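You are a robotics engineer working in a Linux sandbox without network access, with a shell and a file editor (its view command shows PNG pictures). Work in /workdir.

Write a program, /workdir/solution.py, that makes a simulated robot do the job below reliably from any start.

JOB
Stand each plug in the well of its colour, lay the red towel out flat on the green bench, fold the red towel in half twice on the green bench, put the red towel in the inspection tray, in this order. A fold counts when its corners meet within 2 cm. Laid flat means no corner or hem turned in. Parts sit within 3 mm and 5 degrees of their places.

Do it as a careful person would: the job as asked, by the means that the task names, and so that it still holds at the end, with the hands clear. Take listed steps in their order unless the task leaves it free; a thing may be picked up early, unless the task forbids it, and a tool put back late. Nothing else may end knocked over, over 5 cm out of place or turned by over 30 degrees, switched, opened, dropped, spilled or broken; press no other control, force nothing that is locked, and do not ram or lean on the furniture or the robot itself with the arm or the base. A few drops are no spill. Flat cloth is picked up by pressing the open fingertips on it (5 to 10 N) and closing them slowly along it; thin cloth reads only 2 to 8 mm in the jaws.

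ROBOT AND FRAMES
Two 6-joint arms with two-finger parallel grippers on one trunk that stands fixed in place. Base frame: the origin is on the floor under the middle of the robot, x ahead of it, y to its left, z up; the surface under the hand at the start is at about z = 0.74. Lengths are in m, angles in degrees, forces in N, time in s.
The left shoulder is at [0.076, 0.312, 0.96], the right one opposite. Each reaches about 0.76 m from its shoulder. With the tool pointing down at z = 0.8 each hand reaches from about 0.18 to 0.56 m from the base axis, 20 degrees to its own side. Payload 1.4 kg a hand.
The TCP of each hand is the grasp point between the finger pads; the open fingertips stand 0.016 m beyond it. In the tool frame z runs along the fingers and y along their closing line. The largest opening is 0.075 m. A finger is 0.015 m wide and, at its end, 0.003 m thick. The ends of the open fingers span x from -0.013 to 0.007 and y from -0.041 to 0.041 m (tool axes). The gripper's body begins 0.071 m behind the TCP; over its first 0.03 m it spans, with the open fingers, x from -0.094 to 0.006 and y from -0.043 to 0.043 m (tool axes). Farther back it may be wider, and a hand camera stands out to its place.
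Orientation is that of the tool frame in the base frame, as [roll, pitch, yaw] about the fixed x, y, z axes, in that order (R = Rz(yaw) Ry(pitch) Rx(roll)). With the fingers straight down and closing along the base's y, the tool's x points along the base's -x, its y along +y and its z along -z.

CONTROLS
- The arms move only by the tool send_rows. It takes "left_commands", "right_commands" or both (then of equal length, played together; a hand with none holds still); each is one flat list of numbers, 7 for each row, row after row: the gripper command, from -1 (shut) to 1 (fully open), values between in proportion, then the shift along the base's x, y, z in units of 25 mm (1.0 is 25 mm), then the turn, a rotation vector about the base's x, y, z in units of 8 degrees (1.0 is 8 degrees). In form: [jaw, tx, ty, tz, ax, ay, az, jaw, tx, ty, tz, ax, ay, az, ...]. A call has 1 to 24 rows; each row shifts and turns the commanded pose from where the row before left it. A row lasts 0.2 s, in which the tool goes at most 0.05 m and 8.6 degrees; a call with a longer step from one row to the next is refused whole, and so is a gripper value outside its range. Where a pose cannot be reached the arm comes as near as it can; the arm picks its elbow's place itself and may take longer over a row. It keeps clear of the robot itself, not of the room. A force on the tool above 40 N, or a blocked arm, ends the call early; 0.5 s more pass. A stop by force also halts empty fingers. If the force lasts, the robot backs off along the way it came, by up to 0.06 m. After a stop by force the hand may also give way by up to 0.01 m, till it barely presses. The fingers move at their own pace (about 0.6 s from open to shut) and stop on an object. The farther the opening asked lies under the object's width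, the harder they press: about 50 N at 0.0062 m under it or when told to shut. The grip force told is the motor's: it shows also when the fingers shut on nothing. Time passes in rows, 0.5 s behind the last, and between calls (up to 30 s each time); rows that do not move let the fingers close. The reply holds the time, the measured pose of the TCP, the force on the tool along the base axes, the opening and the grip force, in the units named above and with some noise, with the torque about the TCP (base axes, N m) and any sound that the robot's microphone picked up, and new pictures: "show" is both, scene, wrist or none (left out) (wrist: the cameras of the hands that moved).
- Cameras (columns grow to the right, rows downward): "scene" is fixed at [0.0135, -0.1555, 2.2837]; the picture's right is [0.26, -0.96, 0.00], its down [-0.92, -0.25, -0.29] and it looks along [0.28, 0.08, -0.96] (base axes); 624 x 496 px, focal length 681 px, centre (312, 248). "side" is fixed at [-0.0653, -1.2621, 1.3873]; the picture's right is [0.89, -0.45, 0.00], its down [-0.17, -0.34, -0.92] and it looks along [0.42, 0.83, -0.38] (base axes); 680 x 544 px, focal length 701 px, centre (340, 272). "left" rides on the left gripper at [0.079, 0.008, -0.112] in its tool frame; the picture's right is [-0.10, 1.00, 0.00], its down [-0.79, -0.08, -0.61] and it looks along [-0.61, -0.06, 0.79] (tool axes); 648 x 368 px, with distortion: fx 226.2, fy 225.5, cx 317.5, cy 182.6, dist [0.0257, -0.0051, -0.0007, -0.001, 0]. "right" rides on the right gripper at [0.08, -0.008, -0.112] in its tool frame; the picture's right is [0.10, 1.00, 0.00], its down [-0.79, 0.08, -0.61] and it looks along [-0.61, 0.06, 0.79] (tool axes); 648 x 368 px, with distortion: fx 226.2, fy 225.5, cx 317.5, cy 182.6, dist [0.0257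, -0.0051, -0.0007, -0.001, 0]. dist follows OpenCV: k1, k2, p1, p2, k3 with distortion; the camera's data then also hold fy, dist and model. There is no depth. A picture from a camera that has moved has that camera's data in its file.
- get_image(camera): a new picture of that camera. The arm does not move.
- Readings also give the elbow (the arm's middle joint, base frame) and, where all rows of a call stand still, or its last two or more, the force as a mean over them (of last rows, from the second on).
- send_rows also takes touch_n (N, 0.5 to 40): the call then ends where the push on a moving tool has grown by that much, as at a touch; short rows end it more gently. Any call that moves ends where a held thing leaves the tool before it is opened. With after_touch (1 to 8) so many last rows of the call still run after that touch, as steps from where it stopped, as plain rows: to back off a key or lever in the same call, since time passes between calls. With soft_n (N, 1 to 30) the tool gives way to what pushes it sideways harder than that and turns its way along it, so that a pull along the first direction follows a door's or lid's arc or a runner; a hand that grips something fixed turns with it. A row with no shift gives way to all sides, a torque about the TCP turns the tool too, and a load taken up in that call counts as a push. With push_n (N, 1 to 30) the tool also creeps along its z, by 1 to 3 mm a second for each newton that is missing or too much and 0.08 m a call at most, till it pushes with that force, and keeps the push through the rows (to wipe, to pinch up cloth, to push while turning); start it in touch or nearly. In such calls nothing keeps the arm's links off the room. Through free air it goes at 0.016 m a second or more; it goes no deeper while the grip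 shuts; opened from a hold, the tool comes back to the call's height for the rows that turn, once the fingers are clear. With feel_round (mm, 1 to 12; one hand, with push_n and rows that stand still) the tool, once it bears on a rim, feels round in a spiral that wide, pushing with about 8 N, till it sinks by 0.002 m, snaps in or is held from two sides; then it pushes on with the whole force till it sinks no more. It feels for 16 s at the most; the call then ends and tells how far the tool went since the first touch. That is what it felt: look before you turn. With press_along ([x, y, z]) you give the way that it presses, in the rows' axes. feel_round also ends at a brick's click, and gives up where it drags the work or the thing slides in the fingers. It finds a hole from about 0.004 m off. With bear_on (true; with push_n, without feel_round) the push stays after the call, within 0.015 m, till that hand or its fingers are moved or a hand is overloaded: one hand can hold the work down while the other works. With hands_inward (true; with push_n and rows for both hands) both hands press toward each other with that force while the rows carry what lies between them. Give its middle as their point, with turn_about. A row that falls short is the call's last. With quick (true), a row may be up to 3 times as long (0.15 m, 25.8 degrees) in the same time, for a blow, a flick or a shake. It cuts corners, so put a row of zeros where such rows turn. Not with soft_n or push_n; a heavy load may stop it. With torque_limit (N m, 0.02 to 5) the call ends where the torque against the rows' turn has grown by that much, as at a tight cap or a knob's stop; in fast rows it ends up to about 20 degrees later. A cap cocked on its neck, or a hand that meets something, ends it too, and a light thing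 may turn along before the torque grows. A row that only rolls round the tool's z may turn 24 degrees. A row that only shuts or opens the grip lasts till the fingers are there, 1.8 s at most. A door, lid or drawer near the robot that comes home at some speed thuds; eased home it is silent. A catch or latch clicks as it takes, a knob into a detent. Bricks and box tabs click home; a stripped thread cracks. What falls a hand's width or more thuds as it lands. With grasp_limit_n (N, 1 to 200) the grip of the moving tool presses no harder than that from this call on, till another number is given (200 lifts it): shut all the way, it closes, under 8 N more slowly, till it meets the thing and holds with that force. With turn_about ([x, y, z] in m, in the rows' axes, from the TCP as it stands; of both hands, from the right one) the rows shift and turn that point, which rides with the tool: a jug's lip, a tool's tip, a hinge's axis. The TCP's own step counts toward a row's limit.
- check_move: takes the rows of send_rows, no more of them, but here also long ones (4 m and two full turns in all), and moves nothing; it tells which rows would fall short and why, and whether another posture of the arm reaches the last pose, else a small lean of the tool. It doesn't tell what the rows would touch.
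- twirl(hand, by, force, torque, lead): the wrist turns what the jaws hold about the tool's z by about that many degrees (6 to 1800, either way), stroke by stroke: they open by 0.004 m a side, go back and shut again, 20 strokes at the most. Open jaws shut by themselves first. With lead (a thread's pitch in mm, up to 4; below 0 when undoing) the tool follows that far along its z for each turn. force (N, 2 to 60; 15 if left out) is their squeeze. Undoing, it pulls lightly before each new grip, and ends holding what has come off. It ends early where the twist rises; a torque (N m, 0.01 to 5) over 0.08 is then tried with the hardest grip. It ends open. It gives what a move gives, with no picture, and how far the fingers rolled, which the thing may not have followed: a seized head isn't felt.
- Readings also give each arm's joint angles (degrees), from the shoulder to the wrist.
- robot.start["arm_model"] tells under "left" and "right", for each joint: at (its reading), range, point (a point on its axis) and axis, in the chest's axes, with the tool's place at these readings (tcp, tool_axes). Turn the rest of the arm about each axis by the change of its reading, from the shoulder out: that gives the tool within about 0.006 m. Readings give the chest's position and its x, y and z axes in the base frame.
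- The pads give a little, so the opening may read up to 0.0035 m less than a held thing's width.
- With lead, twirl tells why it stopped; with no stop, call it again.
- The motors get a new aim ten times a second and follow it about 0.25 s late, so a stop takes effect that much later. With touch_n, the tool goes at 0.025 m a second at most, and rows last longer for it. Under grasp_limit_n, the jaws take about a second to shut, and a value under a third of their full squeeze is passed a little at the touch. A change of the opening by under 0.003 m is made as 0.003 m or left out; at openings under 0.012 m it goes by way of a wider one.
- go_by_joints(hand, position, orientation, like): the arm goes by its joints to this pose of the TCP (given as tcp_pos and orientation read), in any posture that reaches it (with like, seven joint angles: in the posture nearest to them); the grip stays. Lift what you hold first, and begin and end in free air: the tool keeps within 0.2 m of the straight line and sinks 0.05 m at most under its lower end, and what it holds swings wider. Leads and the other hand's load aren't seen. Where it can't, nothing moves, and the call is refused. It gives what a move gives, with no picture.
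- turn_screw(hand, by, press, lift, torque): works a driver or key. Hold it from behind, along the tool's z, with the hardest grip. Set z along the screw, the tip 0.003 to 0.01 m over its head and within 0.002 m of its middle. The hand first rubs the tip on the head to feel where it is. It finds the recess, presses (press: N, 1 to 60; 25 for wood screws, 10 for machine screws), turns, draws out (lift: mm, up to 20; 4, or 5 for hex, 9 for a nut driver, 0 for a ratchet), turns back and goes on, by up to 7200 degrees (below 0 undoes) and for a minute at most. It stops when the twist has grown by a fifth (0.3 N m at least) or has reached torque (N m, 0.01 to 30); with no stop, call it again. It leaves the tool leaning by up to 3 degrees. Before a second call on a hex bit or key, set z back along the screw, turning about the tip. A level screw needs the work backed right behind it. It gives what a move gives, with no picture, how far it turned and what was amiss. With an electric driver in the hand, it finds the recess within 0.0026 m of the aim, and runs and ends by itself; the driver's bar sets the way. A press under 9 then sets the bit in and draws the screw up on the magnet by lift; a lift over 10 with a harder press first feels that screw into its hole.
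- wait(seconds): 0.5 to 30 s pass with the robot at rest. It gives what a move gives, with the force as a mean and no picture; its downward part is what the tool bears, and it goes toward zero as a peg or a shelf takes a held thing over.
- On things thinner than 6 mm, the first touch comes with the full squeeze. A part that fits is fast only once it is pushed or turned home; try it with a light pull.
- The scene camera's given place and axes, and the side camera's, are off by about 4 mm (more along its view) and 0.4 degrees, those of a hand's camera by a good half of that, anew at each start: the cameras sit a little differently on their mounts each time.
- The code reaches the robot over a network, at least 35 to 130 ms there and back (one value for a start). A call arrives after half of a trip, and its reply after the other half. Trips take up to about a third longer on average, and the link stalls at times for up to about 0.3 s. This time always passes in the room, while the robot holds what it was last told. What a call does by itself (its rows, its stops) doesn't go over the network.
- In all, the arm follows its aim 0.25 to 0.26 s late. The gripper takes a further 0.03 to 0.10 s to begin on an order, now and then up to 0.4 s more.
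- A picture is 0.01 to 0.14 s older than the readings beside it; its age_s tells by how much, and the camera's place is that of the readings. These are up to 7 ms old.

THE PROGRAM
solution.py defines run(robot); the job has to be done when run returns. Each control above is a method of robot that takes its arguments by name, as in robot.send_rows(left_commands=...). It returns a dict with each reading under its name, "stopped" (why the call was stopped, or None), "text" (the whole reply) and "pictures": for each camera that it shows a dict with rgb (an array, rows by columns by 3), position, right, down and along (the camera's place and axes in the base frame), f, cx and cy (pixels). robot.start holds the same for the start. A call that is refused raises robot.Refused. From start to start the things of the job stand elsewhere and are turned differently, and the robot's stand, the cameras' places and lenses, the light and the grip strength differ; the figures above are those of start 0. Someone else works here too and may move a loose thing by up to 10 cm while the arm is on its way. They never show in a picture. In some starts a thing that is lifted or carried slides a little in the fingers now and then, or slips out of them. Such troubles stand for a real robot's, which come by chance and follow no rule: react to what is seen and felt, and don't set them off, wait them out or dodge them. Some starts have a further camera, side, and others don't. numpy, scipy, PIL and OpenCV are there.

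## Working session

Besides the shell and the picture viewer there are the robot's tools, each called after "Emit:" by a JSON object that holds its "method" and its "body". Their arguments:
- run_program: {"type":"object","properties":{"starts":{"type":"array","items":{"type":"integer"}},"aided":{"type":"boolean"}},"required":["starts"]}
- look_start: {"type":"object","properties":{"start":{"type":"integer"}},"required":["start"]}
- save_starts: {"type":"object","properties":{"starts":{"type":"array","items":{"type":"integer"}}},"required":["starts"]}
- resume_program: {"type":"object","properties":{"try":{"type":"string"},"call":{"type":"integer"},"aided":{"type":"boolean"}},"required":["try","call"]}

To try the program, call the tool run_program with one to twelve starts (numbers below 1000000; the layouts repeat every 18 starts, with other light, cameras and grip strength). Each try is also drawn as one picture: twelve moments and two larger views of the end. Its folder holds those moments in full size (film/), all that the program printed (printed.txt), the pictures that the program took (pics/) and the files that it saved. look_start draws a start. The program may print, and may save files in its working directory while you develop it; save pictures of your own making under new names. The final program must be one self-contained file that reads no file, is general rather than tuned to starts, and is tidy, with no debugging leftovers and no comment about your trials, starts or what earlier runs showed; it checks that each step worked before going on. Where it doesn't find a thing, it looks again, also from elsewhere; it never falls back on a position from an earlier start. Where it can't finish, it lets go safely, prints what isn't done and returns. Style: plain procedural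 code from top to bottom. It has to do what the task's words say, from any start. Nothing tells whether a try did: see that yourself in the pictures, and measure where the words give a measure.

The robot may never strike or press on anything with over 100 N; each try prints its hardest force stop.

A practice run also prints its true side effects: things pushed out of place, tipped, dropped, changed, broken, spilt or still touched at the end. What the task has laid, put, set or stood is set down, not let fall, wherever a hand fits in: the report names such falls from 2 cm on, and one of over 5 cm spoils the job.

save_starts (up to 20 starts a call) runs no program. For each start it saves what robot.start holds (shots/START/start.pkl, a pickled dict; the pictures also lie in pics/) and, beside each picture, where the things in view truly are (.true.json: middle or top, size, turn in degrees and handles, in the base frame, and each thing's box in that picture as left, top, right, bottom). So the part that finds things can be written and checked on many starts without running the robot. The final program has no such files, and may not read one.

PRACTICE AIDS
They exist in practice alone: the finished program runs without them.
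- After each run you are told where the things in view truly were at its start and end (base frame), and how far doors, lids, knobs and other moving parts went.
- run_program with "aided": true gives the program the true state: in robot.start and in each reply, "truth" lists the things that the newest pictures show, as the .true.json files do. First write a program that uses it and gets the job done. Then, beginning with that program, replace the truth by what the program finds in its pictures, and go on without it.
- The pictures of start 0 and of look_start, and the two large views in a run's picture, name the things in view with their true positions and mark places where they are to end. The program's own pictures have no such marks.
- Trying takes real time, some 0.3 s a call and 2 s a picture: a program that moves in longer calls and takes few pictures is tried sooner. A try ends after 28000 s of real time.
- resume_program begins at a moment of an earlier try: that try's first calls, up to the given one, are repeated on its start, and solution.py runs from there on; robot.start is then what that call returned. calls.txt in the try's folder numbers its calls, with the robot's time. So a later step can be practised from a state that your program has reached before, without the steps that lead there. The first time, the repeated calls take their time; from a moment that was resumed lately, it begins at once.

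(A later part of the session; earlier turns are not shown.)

Emit:
{"method": "run_program", "body": {"starts": [72,73,74,75,77,78,79,81,85,86,88,89], "aided": true}}

```text
start 72: the program ran to its end; ended at 801 s after 440 calls; force stops 0; side effects: kt white on the floor; kt orange on the floor; kt green on the floor; kt blue on the floor; kt black on the floor; kt yellow is still touched; picture: runs/112_start72/film.png
truly, at the start (base frame, m): white setting plug middle [0.318, 0.309, 0.768], turned -30.0 degrees; yellow setting plug middle [0.687, 0.296, 0.768], turned -27.0 degrees; orange setting plug middle [0.59, 0.326, 0.768], turned -151.0 degrees; green setting plug middle [0.267, 0.227, 0.768], turned 3.0 degrees; blue setting plug middle [0.408, 0.246, 0.768], turned -118.0 degrees; black setting plug middle [0.359, 0.365, 0.768], turned 67.0 degrees; red towel middle [0.366, 0.099, 0.758], its own corners [[0.391, 0.105, 0.741], [0.464, 0.021, 0.759], [0.309, 0.124, 0.751], [0.295, 0.215, 0.741]], 23% lying open; green bench top [0.548, -0.03, 0.74], turned -90.0 degrees; inspection tray top [0.447, -0.32, 0.744], turned -90.0 degrees; inspection tray middle [0.408, -0.32, 0.752], turned -90.0 degrees; inspection leaflet middle [0.744, -0.063, 0.873], turned -84.0 degrees
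truly, at the end (base frame, m): yellow setting plug middle [0.156, 0.402, 0.866], turned -19.0 degrees; green setting plug middle [-0.013, 0.379, 0.012], turned -119.0 degrees; blue setting plug middle [0.17, 1.245, 0.013], turned -10.0 degrees; red towel middle [0.401, 0.017, 0.742], its own corners [[0.58, 0.198, 0.741], [0.23, 0.175, 0.751], [0.237, -0.142, 0.76], [0.531, -0.114, 0.743]], 92% lying open; green bench top [0.548, -0.03, 0.74], turned -90.0 degrees; inspection tray top [0.447, -0.32, 0.744], turned -90.0 degrees; inspection tray middle [0.408, -0.32, 0.752], turned -90.0 degrees
The towel is not as it should be; starting again from flat.
call cap

start 73: the program ran to its end; ended at 548 s after 292 calls; force stops 0; side effects: kt white on the floor; kt yellow on the floor; kt orange on the floor; kt blue on the floor; kt black on the floor; kt green is still touched; picture: runs/112_start73/film.png
truly, at the start (base frame, m): white setting plug middle [0.23, 0.391, 0.768], turned 150.0 degrees; yellow setting plug middle [0.641, 0.278, 0.768], turned -84.0 degrees; orange setting plug middle [0.283, 0.259, 0.768], turned 3.0 degrees; green setting plug middle [0.556, 0.181, 0.768], turned 161.0 degrees; blue setting plug middle [0.724, 0.249, 0.768], turned 118.0 degrees; black setting plug middle [0.336, 0.363, 0.768], turned 127.0 degrees; red towel middle [0.327, 0.046, 0.756], its own corners [[0.357, 0.03, 0.741], [0.42, -0.052, 0.756], [0.258, 0.083, 0.741], [0.241, 0.174, 0.741]], 27% lying open; green bench top [0.548, -0.03, 0.74], turned -90.0 degrees; inspection tray top [0.447, -0.32, 0.744], turned -90.0 degrees; inspection tray middle [0.408, -0.32, 0.752], turned -90.0 degrees
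truly, at the end (base frame, m): orange setting plug middle [0.071, 0.739, 0.011], turned 152.0 degrees; green setting plug middle [0.089, 0.394, 0.882], turned -155.0 degrees; red towel middle [0.446, -0.323, 0.751], its own corners [[0.496, -0.389, 0.745], [0.52, -0.407, 0.763], [0.517, -0.403, 0.745], [0.499, -0.384, 0.745]], 25% lying open; green bench top [0.548, -0.03, 0.74], turned -90.0 degrees; inspection tray top [0.447, -0.32, 0.744], turned -90.0 degrees; inspection tray middle [0.408, -0.32, 0.752], turned -90.0 degrees
The job is done.

start 74: the program ran to its end; ended at 804 s after 440 calls; force stops 0; side effects: kt white on the floor; kt yellow on the floor; kt orange on the floor; kt green on the floor; kt black on the floor; kt blue is still touched; picture: runs/112_start74/film.png
truly, at the start (base frame, m): white setting plug middle [0.621, 0.112, 0.768], turned 6.0 degrees; yellow setting plug middle [0.265, 0.163, 0.768], turned -144.0 degrees; orange setting plug middle [0.527, 0.217, 0.768], turned 103.0 degrees; green setting plug middle [0.441, 0.154, 0.768], turned -73.0 degrees; blue setting plug middle [0.661, 0.29, 0.768], turned -126.0 degrees; black setting plug middle [0.409, 0.214, 0.768], turned -71.0 degrees; red towel middle [0.349, 0.006, 0.758], its own corners [[0.382, 0.002, 0.741], [0.411, -0.108, 0.752], [0.309, 0.059, 0.741], [0.335, 0.137, 0.741]], 24% lying open; green bench top [0.548, -0.13, 0.74], turned -90.0 degrees; inspection tray top [0.447, -0.42, 0.744], turned -90.0 degrees; inspection tray middle [0.408, -0.42, 0.752], turned -90.0 degrees; inspection leaflet middle [0.704, -0.142, 0.873], turned -92.0 degrees
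truly, at the end (base frame, m): white setting plug middle [0.199, 0.562, 0.008], turned 29.0 degrees; blue setting plug middle [0.079, 0.419, 0.884], turned -48.0 degrees; red towel middle [0.357, 0.065, 0.748], its own corners [[0.393, 0.076, 0.742], [0.376, 0.282, 0.756], [0.538, -0.019, 0.747], [0.319, -0.141, 0.741]], 56% lying open; green bench top [0.548, -0.13, 0.74], turned -90.0 degrees; inspection tray top [0.447, -0.42, 0.744], turned -90.0 degrees; inspection leaflet middle [0.704, -0.142, 0.873], turned -92.0 degrees
The towel is not as it should be; starting again from flat.
call cap

start 75: the program ran to its end; ended at 768 s after 440 calls; force stops 0; side effects: kt white on the floor; kt yellow on the floor; kt orange on the floor; kt green on the floor; kt blue on the floor; kt black on the floor; picture: runs/112_start75/film.png
truly, at the start (base frame, m): white setting plug middle [0.521, 0.341, 0.768], turned -173.0 degrees; yellow setting plug middle [0.506, 0.204, 0.768], turned 120.0 degrees; orange setting plug middle [0.663, 0.331, 0.768], turned -129.0 degrees; green setting plug middle [0.578, 0.323, 0.768], turned 19.0 degrees; blue setting plug middle [0.259, 0.362, 0.768], turned -56.0 degrees; black setting plug middle [0.38, 0.373, 0.768], turned 158.0 degrees; red towel middle [0.358, 0.045, 0.76], its own corners [[0.38, 0.032, 0.741], [0.414, -0.066, 0.759], [0.32, 0.092, 0.754], [0.316, 0.182, 0.748]], 19% lying open; green bench top [0.548, -0.03, 0.74], turned -90.0 degrees; inspection tray top [0.447, -0.32, 0.744], turned -90.0 degrees; inspection tray middle [0.408, -0.32, 0.752], turned -90.0 degrees
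truly, at the end (base frame, m): green setting plug middle [0.002, 0.553, 0.028], turned -136.0 degrees; black setting plug middle [0.196, 0.207, 0.016], turned -58.0 degrees; red towel middle [0.362, 0.087, 0.745], its own corners [[0.458, -0.07, 0.743], [0.248, -0.066, 0.75], [0.298, 0.201, 0.766], [0.479, 0.225, 0.754]], 70% lying open; green bench top [0.548, -0.03, 0.74], turned -90.0 degrees; inspection tray top [0.521, -0.236, 0.744], turned -92.0 degrees
Starting again with the towel: the right hand cannot get to the towel
Starting again with the towel: the right hand cannot get to the towel
Starting again with the towel: the right hand cannot get to the towel
Starting again with the towel: the towel cannot be led that way
call cap

start 77: the program ran to its end; ended at 544 s after 306 calls; force stops 0; side effects: kt white on the floor; kt yellow on the floor; kt green on the floor; kt blue on the floor; kt black on the floor; kt orange is still touched; picture: runs/112_start77/film.png
truly, at the start (base frame, m): white setting plug middle [0.359, 0.187, 0.768], turned -33.0 degrees; yellow setting plug middle [0.316, 0.2, 0.768], turned -112.0 degrees; orange setting plug middle [0.542, 0.149, 0.768], turned 27.0 degrees; green setting plug middle [0.463, 0.13, 0.768], turned -95.0 degrees; blue setting plug middle [0.477, 0.247, 0.768], turned -91.0 degrees; black setting plug middle [0.356, 0.131, 0.768], turned -125.0 degrees; red towel middle [0.462, -0.087, 0.76], its own corners [[0.484, -0.095, 0.741], [0.523, -0.199, 0.755], [0.392, -0.033, 0.741], [0.466, 0.024, 0.741]], 21% lying open; green bench top [0.598, -0.18, 0.74], turned -90.0 degrees; inspection tray top [0.497, -0.47, 0.744], turned -90.0 degrees; inspection tray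 middle [0.458, -0.47, 0.752], turned -90.0 degrees
truly, at the end (base frame, m): white setting plug middle [-0.069, 0.933, 0.008], turned -138.0 degrees; yellow setting plug middle [-0.028, 0.437, 0.009], turned 36.0 degrees; orange setting plug middle [0.117, 0.378, 0.867], turned -2.0 degrees; red towel middle [0.492, -0.47, 0.75], its own corners [[0.542, -0.467, 0.745], [0.521, -0.471, 0.745], [0.581, -0.505, 0.745], [0.556, -0.471, 0.745]], 25% lying open; green bench top [0.598, -0.18, 0.74], turned -90.0 degrees; inspection tray top [0.497, -0.47, 0.744], turned -90.0 degrees; inspection tray middle [0.458, -0.47, 0.752], turned -90.0 degrees
The job is done.

start 78: the program ran to its end; ended at 788 s after 440 calls; force stops 0; side effects: kt white on the floor; kt yellow on the floor; kt orange on the floor; kt green on the floor; kt blue on the floor; kt black on the floor; picture: runs/112_start78/film.png
truly, at the start (base frame, m): white setting plug middle [0.675, 0.288, 0.768], turned 141.0 degrees; yellow setting plug middle [0.437, 0.335, 0.768], turned -81.0 degrees; orange setting plug middle [0.41, 0.199, 0.768], turned 144.0 degrees; green setting plug middle [0.507, 0.178, 0.768], turned -54.0 degrees; blue setting plug middle [0.511, 0.254, 0.768], turned 129.0 degrees; black setting plug middle [0.321, 0.242, 0.768], turned -107.0 degrees; red towel middle [0.301, 0.063, 0.758], its own corners [[0.324, 0.057, 0.741], [0.392, -0.026, 0.754], [0.227, 0.094, 0.744], [0.22, 0.181, 0.744]], 23% lying open; green bench top [0.498, -0.08, 0.74], turned -90.0 degrees; inspection tray top [0.397, -0.37, 0.744], turned -90.0 degrees; inspection tray middle [0.358, -0.37, 0.752], turned -90.0 degrees; inspection leaflet middle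 [0.692, -0.062, 0.873], turned -81.0 degrees
truly, at the end (base frame, m): green setting plug middle [0.077, 1.005, 0.012], turned 174.0 degrees; black setting plug middle [0.06, 1.12, 0.013], turned -172.0 degrees; red towel middle [0.367, 0.003, 0.742], its own corners [[0.183, -0.166, 0.741], [0.512, -0.152, 0.741], [0.552, 0.175, 0.747], [0.201, 0.179, 0.741]], 98% lying open; green bench top [0.498, -0.08, 0.74], turned -90.0 degrees; inspection tray top [0.397, -0.37, 0.744], turned -90.0 degrees; inspection leaflet middle [0.692, -0.062, 0.873], turned -81.0 degrees; inspection tray middle [0.358, -0.37, 0.752], turned -90.0 degrees
Starting again with the towel: the left arm has no clear way
call cap

start 79: the program ran to its end; ended at 775 s after 440 calls; force stops 0; side effects: kt white on the floor; kt yellow on the floor; kt orange on the floor; kt green on the floor; kt black on the floor; kt blue is still touched; picture: runs/112_start79/film.png
truly, at the start (base frame, m): white setting plug middle [0.707, 0.467, 0.768], turned -52.0 degrees; yellow setting plug middle [0.333, 0.413, 0.768], turned 90.0 degrees; orange setting plug middle [0.522, 0.375, 0.768], turned -20.0 degrees; green setting plug middle [0.414, 0.453, 0.768], turned 10.0 degrees; blue setting plug middle [0.6, 0.386, 0.768], turned -123.0 degrees; black setting plug middle [0.306, 0.336, 0.768], turned 174.0 degrees; red towel middle [0.467, 0.256, 0.761], its own corners [[0.489, 0.259, 0.741], [0.561, 0.174, 0.757], [0.412, 0.286, 0.757], [0.397, 0.374, 0.741]], 21% lying open; green bench top [0.598, 0.12, 0.74], turned -90.0 degrees; inspection tray top [0.497, -0.17, 0.744], turned -90.0 degrees; inspection tray middle [0.458, -0.17, 0.752], turned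 -90.0 degrees
truly, at the end (base frame, m): white setting plug middle [0.013, 0.494, 0.008], turned -49.0 degrees; red towel middle [0.377, 0.174, 0.747], its own corners [[0.45, 0.092, 0.741], [0.437, 0.117, 0.741], [0.431, 0.088, 0.741], [0.437, 0.108, 0.75]], 23% lying open; green bench top [0.598, 0.12, 0.74], turned -90.0 degrees; inspection tray top [0.497, -0.17, 0.744], turned -90.0 degrees
Starting again with the towel: the left hand cannot get to the towel
call cap

start 81: the program ran to its end; ended at 553 s after 304 calls; force stops 0; side effects: kt white on the floor; kt orange on the floor; kt green on the floor; kt blue on the floor; kt yellow is still touched; kt orange was dropped, not set down; picture: runs/112_start81/film.png
truly, at the start (base frame, m): white setting plug middle [0.594, 0.304, 0.768], turned -74.0 degrees; yellow setting plug middle [0.523, 0.215, 0.768], turned 48.0 degrees; orange setting plug middle [0.318, 0.245, 0.768], turned 145.0 degrees; green setting plug middle [0.429, 0.241, 0.768], turned -25.0 degrees; blue setting plug middle [0.576, 0.196, 0.768], turned 146.0 degrees; black setting plug middle [0.38, 0.467, 0.768], turned -142.0 degrees; red towel middle [0.446, 0.096, 0.758], its own corners [[0.476, 0.098, 0.741], [0.557, 0.024, 0.756], [0.403, 0.113, 0.741], [0.408, 0.211, 0.741]], 27% lying open; green bench top [0.598, 0.02, 0.74], turned -90.0 degrees; inspection tray top [0.497, -0.27, 0.744], turned -90.0 degrees; inspection tray middle [0.458, -0.27, 0.752], turned -90.0 degrees
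truly, at the end (base frame, m): orange setting plug middle [0.367, 1.022, 0.011], turned -139.0 degrees; blue setting plug middle [0.387, 0.924, 0.028], turned 154.0 degrees; black setting plug middle [0.326, 0.414, 0.768], turned -139.0 degrees; red towel middle [0.502, -0.274, 0.75], its own corners [[0.577, -0.365, 0.759], [0.58, -0.357, 0.759], [0.567, -0.347, 0.745], [0.568, -0.362, 0.769]], 25% lying open; green bench top [0.598, 0.02, 0.74], turned -90.0 degrees; inspection tray top [0.497, -0.27, 0.744], turned -90.0 degrees; inspection tray middle [0.458, -0.27, 0.752], turned -90.0 degrees
The job is done.

start 85: the program ran to its end; ended at 657 s after 364 calls; force stops 0; side effects: kt white on the floor; kt yellow on the floor; kt orange on the floor; kt blue on the floor; kt black on the floor; kt orange was dropped, not set down; picture: runs/112_start85/film.png
truly, at the start (base frame, m): white setting plug middle [0.705, 0.332, 0.768], turned -172.0 degrees; yellow setting plug middle [0.364, 0.211, 0.768], turned 100.0 degrees; orange setting plug middle [0.442, 0.265, 0.768], turned 32.0 degrees; green setting plug middle [0.302, 0.299, 0.768], turned -173.0 degrees; blue setting plug middle [0.515, 0.287, 0.768], turned 118.0 degrees; black setting plug middle [0.45, 0.349, 0.768], turned 36.0 degrees; red towel middle [0.35, 0.074, 0.758], its own corners [[0.375, 0.084, 0.741], [0.457, 0.005, 0.758], [0.271, 0.073, 0.741], [0.223, 0.165, 0.741]], 25% lying open; green bench top [0.548, -0.03, 0.74], turned -90.0 degrees; inspection tray top [0.447, -0.32, 0.744], turned -90.0 degrees; inspection tray middle [0.408, -0.32, 0.752], turned -90.0 degrees; inspection leaflet middle [0.735, -0.125, 0.873], turned -80.0 degrees
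truly, at the end (base frame, m): white setting plug middle [0.192, 0.527, 0.008], turned -11.0 degrees; yellow setting plug middle [-0.131, 0.886, 0.009], turned -59.0 degrees; orange setting plug middle [0.101, 0.735, 0.011], turned 18.0 degrees; green setting plug middle [0.43, 0.233, 0.752], turned -38.0 degrees; red towel middle [0.444, -0.322, 0.75], its own corners [[0.507, -0.365, 0.75], [0.52, -0.403, 0.751], [0.538, -0.396, 0.76], [0.529, -0.4, 0.753]], 25% lying open; green bench top [0.548, -0.03, 0.74], turned -90.0 degrees; inspection tray top [0.447, -0.32, 0.744], turned -90.0 degrees; inspection tray middle [0.408, -0.32, 0.752], turned -90.0 degrees
Starting again with the towel: it slipped out of the left hand
The job is done.

start 86: the program ran to its end; ended at 517 s after 296 calls; force stops 0; side effects: kt white on the floor; kt yellow on the floor; kt green on the floor; kt black on the floor; kt orange is still touched; kt blue was dropped, not set down; picture: runs/112_start86/film.png
truly, at the start (base frame, m): white setting plug middle [0.573, 0.45, 0.768], turned -61.0 degrees; yellow setting plug middle [0.393, 0.391, 0.768], turned 35.0 degrees; orange setting plug middle [0.748, 0.447, 0.768], turned -49.0 degrees; green setting plug middle [0.485, 0.511, 0.768], turned 53.0 degrees; blue setting plug middle [0.414, 0.507, 0.768], turned -133.0 degrees; black setting plug middle [0.387, 0.579, 0.768], turned -151.0 degrees; red towel middle [0.317, 0.253, 0.76], its own corners [[0.342, 0.247, 0.741], [0.431, 0.2, 0.761], [0.242, 0.265, 0.741], [0.265, 0.336, 0.741]], 23% lying open; green bench top [0.548, 0.17, 0.74], turned -90.0 degrees; inspection tray top [0.447, -0.12, 0.744], turned -90.0 degrees; inspection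 tray middle [0.408, -0.12, 0.752], turned -90.0 degrees
truly, at the end (base frame, m): white setting plug middle [0.051, 1.048, 0.008], turned -169.0 degrees; orange setting plug middle [0.138, 0.418, 0.866], turned 173.0 degrees; red towel middle [0.444, -0.121, 0.751], its own corners [[0.541, -0.194, 0.745], [0.527, -0.199, 0.751], [0.503, -0.197, 0.745], [0.513, -0.165, 0.745]], 25% lying open; green bench top [0.548, 0.17, 0.74], turned -90.0 degrees; inspection tray top [0.447, -0.12, 0.744], turned -90.0 degrees; inspection tray middle [0.408, -0.12, 0.752], turned -90.0 degrees
The job is done.

start 88: the program ran to its end; ended at 793 s after 440 calls; force stops 0; side effects: kt white on the floor; kt orange on the floor; kt green on the floor; kt blue on the floor; kt black on the floor; kt blue was dropped, not set down; picture: runs/112_start88/film.png
truly, at the start (base frame, m): white setting plug middle [0.443, 0.177, 0.768], turned -118.0 degrees; yellow setting plug middle [0.634, 0.343, 0.768], turned -143.0 degrees; orange setting plug middle [0.294, 0.206, 0.768], turned -150.0 degrees; green setting plug middle [0.492, 0.247, 0.768], turned -11.0 degrees; blue setting plug middle [0.591, 0.116, 0.768], turned -19.0 degrees; black setting plug middle [0.396, 0.15, 0.768], turned -9.0 degrees; red towel middle [0.476, 0.046, 0.761], its own corners [[0.495, 0.046, 0.741], [0.564, -0.037, 0.762], [0.404, 0.075, 0.741], [0.416, 0.166, 0.763]], 19% lying open; green bench top [0.598, -0.08, 0.74], turned -90.0 degrees; inspection tray top [0.497, -0.37, 0.744], turned -90.0 degrees; inspection tray middle [0.458, -0.37, 0.752], turned -90.0 degrees; inspection leaflet middle [0.764, -0.19, 0.873], turned -85.0 degrees
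truly, at the end (base frame, m): white setting plug middle [0.071, 0.612, 0.008], turned -78.0 degrees; yellow setting plug middle [0.584, 0.314, 0.749], turned -53.0 degrees; orange setting plug middle [0.359, 1.354, 0.011], turned 24.0 degrees; blue setting plug middle [0.202, 0.526, 0.028], turned 127.0 degrees; red towel middle [0.397, 0.006, 0.742], its own corners [[0.476, -0.169, 0.751], [0.481, 0.181, 0.741], [0.484, 0.186, 0.742], [0.483, -0.167, 0.754]], 53% lying open; green bench top [0.598, -0.08, 0.74], turned -90.0 degrees; inspection tray top [0.497, -0.37, 0.744], turned -90.0 degrees; inspection tray middle [0.458, -0.37, 0.752], turned -90.0 degrees
The towel is not as it should be; starting again from flat.
call cap

start 89: the program ran to its end; ended at 763 s after 440 calls; force stops 0; side effects: kt white on the floor; kt yellow on the floor; kt green on the floor; kt blue on the floor; kt black on the floor; kt orange is still touched; picture: runs/112_start89/film.png
truly, at the start (base frame, m): white setting plug middle [0.47, 0.254, 0.768], turned -156.0 degrees; yellow setting plug middle [0.366, 0.202, 0.768], turned -70.0 degrees; orange setting plug middle [0.634, 0.201, 0.768], turned 170.0 degrees; green setting plug middle [0.484, 0.191, 0.768], turned -59.0 degrees; blue setting plug middle [0.682, 0.169, 0.768], turned -165.0 degrees; black setting plug middle [0.388, 0.126, 0.768], turned 45.0 degrees; red towel middle [0.426, -0.046, 0.761], its own corners [[0.448, -0.043, 0.741], [0.511, -0.125, 0.76], [0.376, -0.023, 0.741], [0.352, 0.061, 0.747]], 20% lying open; green bench top [0.648, -0.13, 0.74], turned -90.0 degrees; inspection tray top [0.547, -0.42, 0.744], turned -90.0 degrees; inspection tray middle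 [0.508, -0.42, 0.752], turned -90.0 degrees
truly, at the end (base frame, m): white setting plug middle [0.106, 1.111, 0.008], turned 1.0 degrees; yellow setting plug middle [0.303, 1.17, 0.01], turned 152.0 degrees; green setting plug middle [0.403, 1.295, 0.012], turned -36.0 degrees; black setting plug middle [0.226, 1.691, 0.016], turned -173.0 degrees; red towel middle [0.485, 0.113, 0.754], its own corners [[0.561, -0.056, 0.765], [0.461, 0.158, 0.741], [0.496, 0.246, 0.751], [0.456, -0.036, 0.743]], 38% lying open; green bench top [0.648, -0.13, 0.74], turned -90.0 degrees; inspection tray top [0.547, -0.42, 0.744], turned -90.0 degrees; inspection leaflet middle [0.795, -0.165, 0.873], turned -92.0 degrees; inspection tray middle [0.508, -0.42, 0.752], turned -90.0 degrees
The towel is not as it should be; starting again from flat.
call cap
```

```bash
cd /workdir; for s in 73 77 81 85 86 79; do echo "== $s"; grep -E "VARIANT|CHECKPOINT (fold|turn|draw|end)|TOWEL (look|pleat|carried)|pinched|FOLD|SHAPE|strok|STROKE|IN TRAY|AGAIN|SLIPPED" runs/112_start$s/notes.txt | awk '/CHECKPOINT fold_again/{p=1} p||/VARIANT/' | cut -c1-190 | sed 's/  */ /g'; done
```

```text
== 73
[0] VARIANT {'lift': 0.07, 'pull': 0.015, 'inset': 0.026, 'push': 8.0, 'shift': -0.001, 'start': 0.1, 'aside': 0.02, 'stroke': 0.055, 'upright': 0.0}
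[220] CHECKPOINT fold_again call 220 clock 415.9
[220] SHAPE 1 0.495 [174.072 174.745 349.479 355.732] 8.9797
[220] FOLD 1 (np.float64(8.898006656834212), [(array([-0.15, 0.14, 0. ]), -87, 30), (array([-0.144, 0.006, 0. ]), 93, 38)])
[233] pinched left [-0.147 0.138 0.018] F [0.1, 1.8, 12.4] w 0.0034 28.7 [-0.146 0.13 0.005]
[234] TOWEL pleat [-0.317 -0.016 0.006 0.035 -0.004 0.009 0.035 -0.002 0.001 -0.314 -0.016 0.004] open 0.49 top 0.017 gaps [352. 352. 4. 8. 349. 349.]
[241] pinched right [-0.141 0.009 0.017] F [-1.2, -1.7, 10.6] w 0.004 28.2 [-0.141 0.019 0.005]
[242] TOWEL pleat [-0.283 -0.014 0.006 -0.006 0.009 0.01 0.003 0.013 0.001 -0.282 -0.013 0.004] open 0.39 top 0.077 gaps [278. 287. 2. 13. 277. 286.]
[245] TOWEL carried [ 0.05 -0.038 0.03 0.088 -0.034 0.049 0.071 -0.029 0.03 0.063 -0.039 0.032] open 0.06 top 0.199 gaps [43. 23. 13. 26. 31. 13.]
[248] TOWEL carried [-0.091 -0.05 0.001 -0.097 -0.042 0.015 -0.083 -0.042 0.004 -0.089 -0.049 0.002] open 0.23 top 0.036 gaps [17. 12. 2. 18. 17. 9.]
[250] STROKE [-0.122 -0.012 0.004] 0.0596 69.1401 12.0
[258] stroke left [-0.125 -0.017 0.02 ] F [-2.4, 2.3, 7.1] w 0.0038 0.3 [-0.123 -0.019 0.004]
[259] stroked left [-0.088 -0.018 0.021] F [-9.1, 3.0, 6.1] w 0.0041 2.3 [-0.086 -0.02 0.005]
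[268] TOWEL look [-0.089 -0.049 0.001 -0.09 -0.043 0.013 -0.079 -0.041 0.004 -0.085 -0.049 0.002] open 0.26 top 0.018 gaps [13. 13. 4. 14. 13. 10.]
[269] CHECKPOINT draw_into_tray call 269 clock 512.8
[269] SHAPE 2 0.244 [165.622 172.708 178.134 181.057] 10.7365
[279] pinched right [-0.165 0.005 0.018] F [-0.8, -3.0, 10.9] w 0.0086 23.0 [-0.165 0.006 0.002]
[280] TOWEL pleat [-0.116 -0.039 0.003 -0.104 -0.036 0.018 -0.093 -0.04 0.006 -0.102 -0.045 0.003] open 0.23 top 0.033 gaps [19. 23. 15. 17. 18. 11.]
[283] TOWEL carried [-0.058 -0.279 0.041 -0.04 -0.288 0.065 -0.043 -0.286 0.043 -0.049 -0.287 0.038] open 0.21 top 0.098 gaps [31. 17. 12. 22. 28. 8.]
[285] TOWEL carried [-0.052 -0.359 0.005 -0.033 -0.376 0.02 -0.031 -0.373 0.005 -0.049 -0.354 0.005] open 0.24 top 0.043 gaps [30. 25. 6. 15. 31. 26.]
[290] TOWEL look [-0.052 -0.359 0.005 -0.028 -0.377 0.023 -0.031 -0.373 0.005 -0.049 -0.354 0.005] open 0.25 top 0.039 gaps [35. 25. 6. 19. 36. 26.]
[291] CHECKPOINT end call 291 clock 547.9
[291] IN TRAY True [-2.353 -1.727 0. ]
[291] SHAPE 2 0.25 [168.603 177.7 180.427 183.361] 14.4272
== 77
[0] VARIANT {'lift': 0.07, 'pull': 0.015, 'inset': 0.026, 'push': 8.0, 'shift': -0.001, 'start': 0.1, 'aside': 0.02, 'stroke': 0.055, 'upright': 0.0}
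[234] CHECKPOINT fold_again call 234 clock 413.9
[234] SHAPE 1 0.498 [173.633 173.783 353.572 356.186] 8.0206
[234] FOLD 1 (np.float64(8.711007075411953), [(array([-0.146, 0.245, 0. ]), -89, 22), (array([-0.145, 0.112, 0. ]), 91, 38)])
[247] pinched left [-0.144 0.243 0.018] F [-1.8, 1.5, 9.6] w 0.0036 26.0 [-0.144 0.237 0.003]
[248] TOWEL pleat [-0.316 0.099 0.001 -0.318 0.097 0.002 0.036 0.099 0.009 0.033 0.101 0.003] open 0.49 top 0.019 gaps [ 3. 352. 349. 354. 351. 7.]
[256] pinched right [-0.138 0.114 0.017] F [-2.4, -0.9, 10.3] w 0.0036 22.1 [-0.138 0.125 0.005]
[257] TOWEL pleat [-0.283 0.099 0.001 -0.281 0.096 0.003 0.01 0.111 0.009 0.01 0.113 0.003] open 0.39 top 0.075 gaps [ 4. 293. 293. 291. 291. 6.]
[260] TOWEL carried [0.057 0.083 0.031 0.043 0.08 0.034 0.069 0.068 0.043 0.063 0.077 0.034] open 0.08 top 0.202 gaps [15. 23. 9. 30. 20. 14.]
[263] TOWEL carried [-0.132 0.071 0.007 -0.148 0.067 0.001 -0.134 0.065 0.016 -0.133 0.065 0.011] open 0.24 top 0.035 gaps [18. 11. 7. 21. 18. 5.]
[265] STROKE [-0.176 0.101 0.004] 0.0596 67.5604 12.0
[273] stroke left [-0.18 0.096 0.02 ] F [-0.9, 1.2, 7.4] w 0.0048 0.2 [-0.178 0.093 0.004]
[274] stroked left [-0.141 0.094 0.02 ] F [-7.4, 3.4, 4.4] w 0.004 1.5 [-0.139 0.092 0.005]
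[283] TOWEL look [-0.13 0.069 0.007 -0.145 0.065 0.001 -0.13 0.064 0.016 -0.131 0.063 0.01 ] open 0.25 top 0.023 gaps [17. 10. 7. 21. 17. 6.]
[284] CHECKPOINT draw_into_tray call 284 clock 508.5
[284] SHAPE 2 0.245 [165.194 177.268 178.244 179.169] 8.8436
[293] pinched right [-0.206 0.119 0.016] F [-2.9, -3.1, 9.7] w 0.008 26.1 [-0.194 0.118 0.006]
[294] TOWEL pleat [-0.119 0.08 0.006 -0.135 0.077 0.002 -0.121 0.078 0.016 -0.12 0.077 0.009] open 0.23 top 0.034 gaps [17. 10. 4. 20. 17. 7.]
[297] TOWEL carried [-0.055 -0.243 0.005 -0.074 -0.247 0.005 -0.04 -0.271 0.024 -0.044 -0.263 0.009] open 0.22 top 0.084 gaps [19. 37. 23. 46. 34. 17.]
[299] TOWEL carried [-0.056 -0.287 0.005 -0.077 -0.291 0.005 -0.018 -0.325 0.005 -0.042 -0.292 0.005] open 0.23 top 0.048 gaps [21. 54. 15. 68. 35. 41.]
[304] TOWEL look [-0.056 -0.287 0.005 -0.077 -0.291 0.005 -0.017 -0.325 0.005 -0.042 -0.291 0.005] open 0.25 top 0.032 gaps [21. 54. 15. 69. 35. 42.]
[305] CHECKPOINT end call 305 clock 543.1
[305] IN TRAY True [-10.86 3.949 0. ]
[305] SHAPE 2 0.242 [161.657 166.158 183.361 195.258] 21.4061
== 81
[0] VARIANT {'lift': 0.07, 'pull': 0.015, 'inset': 0.026, 'push': 8.0, 'shift': -0.001, 'start': 0.1, 'aside': 0.02, 'stroke': 0.055, 'upright': 0.0}
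[236] CHECKPOINT fold_again call 236 clock 427.7
[236] SHAPE 1 0.505 [173.594 176.955 356.161 357.111] 8.6278
[236] FOLD 1 (np.float64(9.11911336163336), [(array([-0.152, 0.135, 0. ]), -87, 30), (array([-0.145, 0. , 0. ]), 93, 38)])
[249] pinched left [-0.15 0.133 0.018] F [-2.4, 1.1, 10.0] w 0.0036 28.8 [-0.149 0.125 0.004]
[250] TOWEL pleat [ 0.034 -0.007 0.001 -0.318 -0.018 0.001 -0.32 -0.021 0.008 0.031 -0.006 0.01 ] open 0.49 top 0.017 gaps [352. 354. 10. 8. 349. 351.]
[256] pinched right [-0.139 0.005 0.017] F [-2.7, -1.6, 9.0] w 0.004 27.5 [-0.139 0.016 0.005]
[257] TOWEL pleat [-0.003 0.004 0.001 -0.284 -0.01 0.001 -0.285 -0.013 0.007 -0.009 0.005 0.01 ] open 0.38 top 0.078 gaps [281. 283. 11. 7. 276. 277.]
[260] TOWEL carried [ 0.069 -0.03 0.039 0.058 -0.018 0.036 0.026 -0.036 0.028 0.078 -0.023 0.056] open 0.07 top 0.199 gaps [17. 45. 20. 38. 29. 60.]
[263] TOWEL carried [-0.152 -0.053 0.006 -0.148 -0.047 0.005 -0.147 -0.049 0.001 -0.164 -0.046 0.016] open 0.22 top 0.036 gaps [ 7. 8. 17. 5. 19. 23.]
[265] STROKE [-0.179 -0.01 0.004] 0.06 70.0 0.0
[273] stroke left [-0.18 -0.013 0.019] F [1.0, 0.6, 6.5] w 0.004 0.0 [-0.18 -0.013 0.003]
[274] stroked left [-0.144 -0.011 0.019] F [-6.0, 2.6, 4.3] w 0.0036 0.0 [-0.145 -0.011 0.003]
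[283] TOWEL look [-0.142 -0.049 0.006 -0.14 -0.044 0.005 -0.143 -0.045 0.001 -0.15 -0.042 0.015] open 0.25 top 0.02 gaps [ 5. 6. 14. 5. 14. 16.]
[284] CHECKPOINT draw_into_tray call 284 clock 521.1
[284] SHAPE 2 0.242 [166.332 170.99 177.311 179.326] 7.4129
[291] pinched right [-0.225 0.006 0.017] F [2.9, -0.9, 11.1] w 0.0086 52.2 [-0.225 0.007 0.001]
[292] TOWEL pleat [-0.154 -0.036 0.03 -0.152 -0.033 0.024 -0.156 -0.039 0.001 -0.156 -0.007 0.036] open 0.23 top 0.036 gaps [ 7. 29. 30. 24. 29. 47.]
[295] TOWEL carried [-0.026 -0.289 0.075 -0.023 -0.283 0.072 -0.037 -0.281 0.043 -0.031 -0.277 0.092] open 0.21 top 0.092 gaps [ 7. 35. 21. 32. 22. 50.]
[297] TOWEL carried [-0.027 -0.385 0.02 -0.023 -0.377 0.019 -0.031 -0.367 0.005 -0.034 -0.375 0.037] open 0.24 top 0.037 gaps [ 9. 24. 21. 19. 21. 33.]
[302] TOWEL look [-0.021 -0.385 0.019 -0.018 -0.377 0.019 -0.031 -0.367 0.005 -0.03 -0.382 0.029] open 0.25 top 0.031 gaps [ 9. 25. 14. 22. 16. 28.]
[303] CHECKPOINT end call 303 clock 552.5
[303] IN TRAY True [ 6.729 -1.933 0. ]
[303] SHAPE 2 0.25 [170.143 177.547 177.79 181.182] 11.0699
== 85
[0] VARIANT {'lift': 0.06, 'pull': 0.012, 'inset': 0.02, 'push': 8.0, 'shift': -0.001, 'start': 0.1, 'aside': 0.02, 'stroke': 0.055, 'upright': 200}
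[293] CHECKPOINT fold_again call 293 clock 536.7
[293] SHAPE 1 0.491 [169.902 175.241 345.254 359.259] 9.1819
[293] FOLD 1 (np.float64(24.300332823077888), [(array([-0.153, 0.14 , 0. ]), -86, 46), (array([-0.144, 0.002, 0. ]), 94, 22)])
[306] pinched left [-0.149 0.137 0.016] F [-2.7, 1.8, 10.7] w 0.0034 26.8 [-0.148 0.125 0.006]
[307] TOWEL pleat [-0.318 -0.02 0.012 0.036 0. 0.003 0.038 0.002 0.003 -0.314 -0.02 0.001] open 0.48 top 0.021 gaps [355. 357. 12. 3. 351. 353.]
[316] pinched right [-0.141 0.008 0.018] F [-2.0, -1.8, 8.5] w 0.004 25.4 [-0.141 0.015 0.003]
[317] TOWEL pleat [-0.285 -0.022 0.012 0.006 0.014 0.002 0.014 0.019 0.005 -0.284 -0.02 0.001] open 0.42 top 0.063 gaps [293. 302. 11. 10. 292. 301.]
[320] TOWEL carried [ 0.056 -0.034 0.033 0.076 -0.027 0.044 0.087 -0.017 0.025 0.078 -0.017 0.032] open 0.06 top 0.199 gaps [24. 36. 28. 24. 16. 11.]
[323] TOWEL carried [-0.093 -0.048 0.001 -0.092 -0.043 0.009 -0.076 -0.033 0.018 -0.087 -0.04 0.01 ] open 0.25 top 0.031 gaps [ 9. 28. 13. 21. 6. 15.]
[325] STROKE [-0.129 -0.012 0.004] 0.0598 69.4618 8.0
[333] stroke left [-0.131 -0.016 0.02 ] F [-2.9, 1.7, 6.4] w 0.0038 0.3 [-0.129 -0.018 0.004]
[334] stroked left [-0.091 -0.018 0.02 ] F [-8.2, 4.0, 5.9] w 0.004 1.5 [-0.091 -0.019 0.004]
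[343] TOWEL look [-0.091 -0.048 0.001 -0.086 -0.044 0.008 -0.072 -0.034 0.016 -0.082 -0.042 0.008] open 0.26 top 0.023 gaps [ 9. 28. 13. 19. 4. 15.]
[344] CHECKPOINT draw_into_tray call 344 clock 625.5
[344] SHAPE 2 0.254 [171.451 177.578 178.189 187.454] 14.6236
[351] pinched right [-0.165 0.008 0.017] F [-1.7, -2.9, 8.2] w 0.0084 57.4 [-0.165 0.009 0.001]
[352] TOWEL pleat [-0.104 -0.041 0.007 -0.102 -0.029 0.021 -0.077 -0.027 0.017 -0.094 -0.03 0.018] open 0.24 top 0.036 gaps [19. 32. 18. 25. 9. 17.]
[355] TOWEL carried [-0.042 -0.275 0.034 -0.041 -0.281 0.062 -0.02 -0.28 0.054 -0.032 -0.282 0.056] open 0.22 top 0.098 gaps [29. 30. 25. 22. 11. 12.]
[357] TOWEL carried [-0.041 -0.335 0.01 -0.035 -0.372 0.011 -0.013 -0.368 0.016 -0.025 -0.371 0.011] open 0.24 top 0.044 gaps [37. 44. 39. 23. 10. 13.]
[362] TOWEL look [-0.041 -0.335 0.01 -0.028 -0.373 0.011 -0.01 -0.366 0.02 -0.019 -0.37 0.013] open 0.25 top 0.035 gaps [40. 45. 41. 21. 10. 12.]
[363] CHECKPOINT end call 363 clock 656.6
[363] IN TRAY True [-5.207 -5.805 0. ]
[363] SHAPE 2 0.254 [169.165 171.705 188.041 189.114] 15.57
== 86
[0] VARIANT {'lift': 0.05, 'pull': 0.008, 'inset': 0.028, 'push': 8.0, 'shift': -0.001, 'start': 0.1, 'aside': 0.02, 'stroke': 0.055, 'upright': 0.0}
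[222] CHECKPOINT fold_again call 222 clock 387.7
[222] SHAPE 1 0.494 [173.704 175.424 349.452 353.508] 5.554
[222] FOLD 1 (np.float64(15.588365500989347), [(array([-0.169, 0.138, 0. ]), -73, 22), (array([-0.132, 0.011, 0. ]), 107, 46)])
[233] pinched left [-0.166 0.139 0.019] F [-0.3, 0.0, 9.1] w 0.0032 27.0 [-0.164 0.133 0.004]
[234] TOWEL pleat [ 0.042 0.046 0.001 0.043 0.047 0.004 -0.295 -0.05 0.002 -0.291 -0.047 0.002] open 0.49 top 0.02 gaps [ 3. 350. 346. 352. 347. 5.]
[242] pinched right [-0.128 0.017 0.014] F [-2.7, -3.1, 10.9] w 0.0036 29.2 [-0.131 0.029 0.004]
[243] TOWEL pleat [ 0.024 0.059 0.001 0.019 0.055 0.002 -0.255 -0.051 0.002 -0.268 -0.043 0.008] open 0.43 top 0.061 gaps [ 6. 300. 309. 294. 303. 16.]
[246] TOWEL carried [ 0.08 -0.013 0.009 0.079 -0.022 0.03 0.066 -0.025 0.02 0.065 -0.011 0.011] open 0.07 top 0.2 gaps [23. 21. 15. 17. 26. 17.]
[249] TOWEL carried [-0.065 -0.036 0.007 -0.089 -0.04 0.009 -0.091 -0.046 0.004 -0.067 -0.032 0.001] open 0.25 top 0.034 gaps [24. 28. 7. 8. 25. 28.]
[251] STROKE [-0.129 -0.003 0.004] 0.06 -110.0 0.0
[258] stroke left [-0.128 -0.001 0.019] F [-1.4, -0.3, 6.2] w 0.004 0.1 [-0.128 -0.001 0.003]
[259] stroked left [-0.091 0.004 0.019] F [-7.1, 0.9, 5.5] w 0.0036 0.1 [-0.092 0.005 0.003]
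[270] TOWEL look [-0.063 -0.033 0.003 -0.082 -0.037 0.005 -0.089 -0.043 0.004 -0.065 -0.03 0.001] open 0.27 top 0.032 gaps [20. 28. 4. 9. 19. 27.]
[271] CHECKPOINT draw_into_tray call 271 clock 477.5
[271] SHAPE 2 0.258 [171.904 179.397 182.985 187.859] 15.4904
[283] pinched right [-0.147 0.015 0.015] F [-1.5, -2.9, 9.8] w 0.0092 57.5 [-0.135 0.014 0.005]
[284] TOWEL pleat [-0.053 -0.017 0.013 -0.076 -0.019 0.015 -0.09 -0.024 0.011 -0.058 -0.014 0.001] open 0.24 top 0.032 gaps [23. 38. 13. 15. 23. 35.]
[287] TOWEL carried [-0.035 -0.286 0.035 -0.047 -0.283 0.05 -0.065 -0.281 0.038 -0.045 -0.279 0.025] open 0.23 top 0.075 gaps [19. 31. 16. 22. 25. 24.]
[289] TOWEL carried [-0.009 -0.364 0.005 -0.028 -0.368 0.005 -0.046 -0.365 0.005 -0.035 -0.334 0.005] open 0.24 top 0.045 gaps [19. 37. 40. 18. 35. 33.]
[294] TOWEL look [-0.007 -0.364 0.005 -0.021 -0.369 0.011 -0.045 -0.367 0.005 -0.035 -0.335 0.005] open 0.25 top 0.034 gaps [16. 38. 40. 25. 37. 34.]
[295] CHECKPOINT end call 295 clock 516.8
[295] IN TRAY True [-1.932 2.382 0. ]
[295] SHAPE 2 0.247 [169.845 170.433 177.01 189.32 ] 12.6137
== 79
[0] VARIANT {'lift': 0.05, 'pull': 0.008, 'inset': 0.028, 'push': 8.0, 'shift': -0.001, 'start': 0.1, 'aside': 0.02, 'stroke': 0.055, 'upright': 0.0}
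[388] CHECKPOINT fold_again call 388 clock 676.5
[388] SHAPE 1 0.5 [173.229 176.698 355.125 355.556] 13.0788
[388] FOLD 1 (np.float64(13.037694785695816), [(array([-0.155, 0.134, 0. ]), -87, 30), (array([-0.148, 0.001, 0. ]), 93, 38)])
[399] pinched left [-0.154 0.131 0.018] F [0.7, 1.0, 10.1] w 0.0036 28.2 [-0.153 0.123 0.005]
[400] TOWEL pleat [ 0.025 -0.003 0.001 -0.318 -0.02 0.016 -0.316 -0.025 0.019 0.016 0.004 0.003] open 0.49 top 0.019 gaps [344. 342. 12. 6. 335. 334.]
[408] pinched right [-0.145 0.007 0.013] F [-2.9, -2.7, 9.2] w 0.0104 24.9 [-0.145 0.017 0.001]
[409] TOWEL pleat [ 0.01 0.007 0.001 -0.293 -0.019 0.016 -0.287 -0.026 0.018 0.001 0.015 0.002] open 0.42 top 0.057 gaps [304. 299. 12. 9. 296. 291.]
[410] pinched right [-0.142 0.008 0.014] F [-0.8, -0.9, 8.8] w 0.0424 0.0 [-0.142 0.018 0.002]
[419] pinched right [-0.143 0.019 0.013] F [-4.5, -3.9, 8.9] w 0.0036 26.6 [-0.143 0.03 0.001]
[420] TOWEL pleat [-0.009 0.013 0.001 -0.284 0. 0.017 -0.274 -0.011 0.014 -0.018 0.02 0.003] open 0.36 top 0.083 gaps [276. 266. 12. 15. 267. 258.]
[423] TOWEL carried [ 0.065 -0.014 0.033 0.052 -0.004 0.031 0.035 -0.02 0.039 0.068 0. 0.051] open 0.08 top 0.203 gaps [17. 31. 23. 25. 26. 40.]
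[426] TOWEL carried [-0.128 -0.028 0.005 -0.145 -0.004 0.001 -0.149 -0.033 0.001 -0.144 -0.013 0.01 ] open 0.22 top 0.044 gaps [30. 22. 22. 29. 13. 22.]
[428] STROKE [-0.17 0.006 0.004] 0.06 -131.9846 0.0
[435] AGAIN
[438] TOWEL look [-0.148 -0.028 0.001 -0.161 -0.003 0.001 -0.167 -0.032 0.001 -0.161 -0.012 0.01 ] open 0.23 top 0.034 gaps [28. 19. 22. 30. 13. 23.]
```

```bash
cd /workdir && for s in 72 73 74 75 77 78 79 81 85 86 88 89; do echo "== $s"; grep -E "DRAG|BY HEM|COMB|IRON|STRETCH|CHECKPOINT (fold|turn|draw|end|plugs)|AGAIN|SLIPPED|FLAT" runs/112_start$s/notes.txt | sed -E 's/CHECKPOINT ([a-z_]*).*/\1/; s/IRON (left|right).*/IRON/; s/STRETCH.*/STRETCH/; s/\[([0-9]+)\] FLAT ([0-9.]+).*/(\2)/; s/SLIPPED.*/SLIP/' | tr '\n' ' '; echo; done
```

```text
== 72
[76] plugs (0.207) [78] DRAG (0.832) [153] COMB (0.989) [190] fold_once [221] turn_half [242] fold_again [301] draw_into_tray [301] AGAIN (0.226) [303] DRAG (0.535) [374] DRAG 
== 73
[76] plugs (0.248) [78] DRAG (0.983) [167] fold_once [198] turn_half [220] fold_again [269] draw_into_tray [291] end 
== 74
[74] plugs (0.226) [76] DRAG (0.834) [152] COMB (1.005) [188] fold_once [218] turn_half [238] fold_again [291] fold_again [291] AGAIN (0.381) [293] DRAG (0.225) [342] DRAG (0.262) [391] DRAG 
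== 75
[75] plugs (0.173) [77] DRAG (0.792) [164] COMB (0.803) [195] COMB (0.71) [229] BY HEM [248] SLIP (0.729) [254] BY HEM [271] SLIP (0.737) [277] COMB [305] SLIP (0.617) [312] DRAG [352] SLIP (0.435) [361] DRAG (0.679) [434] DRAG 
== 77
[72] plugs (0.185) [74] DRAG (0.882) [146] COMB (0.999) [184] fold_once [213] turn_half [234] fold_again [284] draw_into_tray [305] end 
== 78
[76] plugs (0.209) [78] DRAG (0.749) [153] COMB (0.977) [190] IRON (0.967) [205] IRON (0.966) [221] fold_once [249] turn_half [272] fold_again [313] AGAIN (0.237) [319] DRAG (0.809) [389] COMB (0.981) [418] IRON [427] IRON 
== 79
[71] plugs (0.186) [73] DRAG (0.382) [131] DRAG (0.813) [232] COMB (0.988) [271] IRON [281] IRON (0.98) [297] IRON (0.977) [311] STRETCH (0.987) [333] fold_once [364] turn_half [388] fold_again [435] AGAIN (0.224) [439] DRAG 
== 81
[75] plugs (0.251) [77] DRAG (0.784) [147] COMB (1.007) [185] fold_once [213] turn_half [236] fold_again [284] draw_into_tray [303] end 
== 85
[76] plugs (0.23) [78] DRAG [108] SLIP (0.286) [115] DRAG (0.866) [196] COMB (0.997) [230] IRON (0.995) [245] fold_once [274] turn_half [293] fold_again [344] draw_into_tray [363] end 
== 86
[73] plugs (0.219) [75] DRAG (0.984) [173] fold_once [199] turn_half [222] fold_again [271] draw_into_tray [295] end 
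== 88
[74] plugs (0.16) [76] DRAG (0.807) [146] COMB (0.99) [184] fold_once [215] turn_half [235] fold_again [293] draw_into_tray [293] AGAIN (0.206) [295] DRAG (0.821) [373] COMB (0.987) [409] fold_once [439] turn_half 
== 89
[76] plugs (0.18) [78] DRAG (0.899) [160] COMB (0.994) [196] IRON (0.99) [212] fold_once [243] turn_half [264] fold_again [316] fold_again [316] AGAIN (0.351) [318] DRAG (0.736) [370] BY HEM (0.626) [412] DRAG 
```

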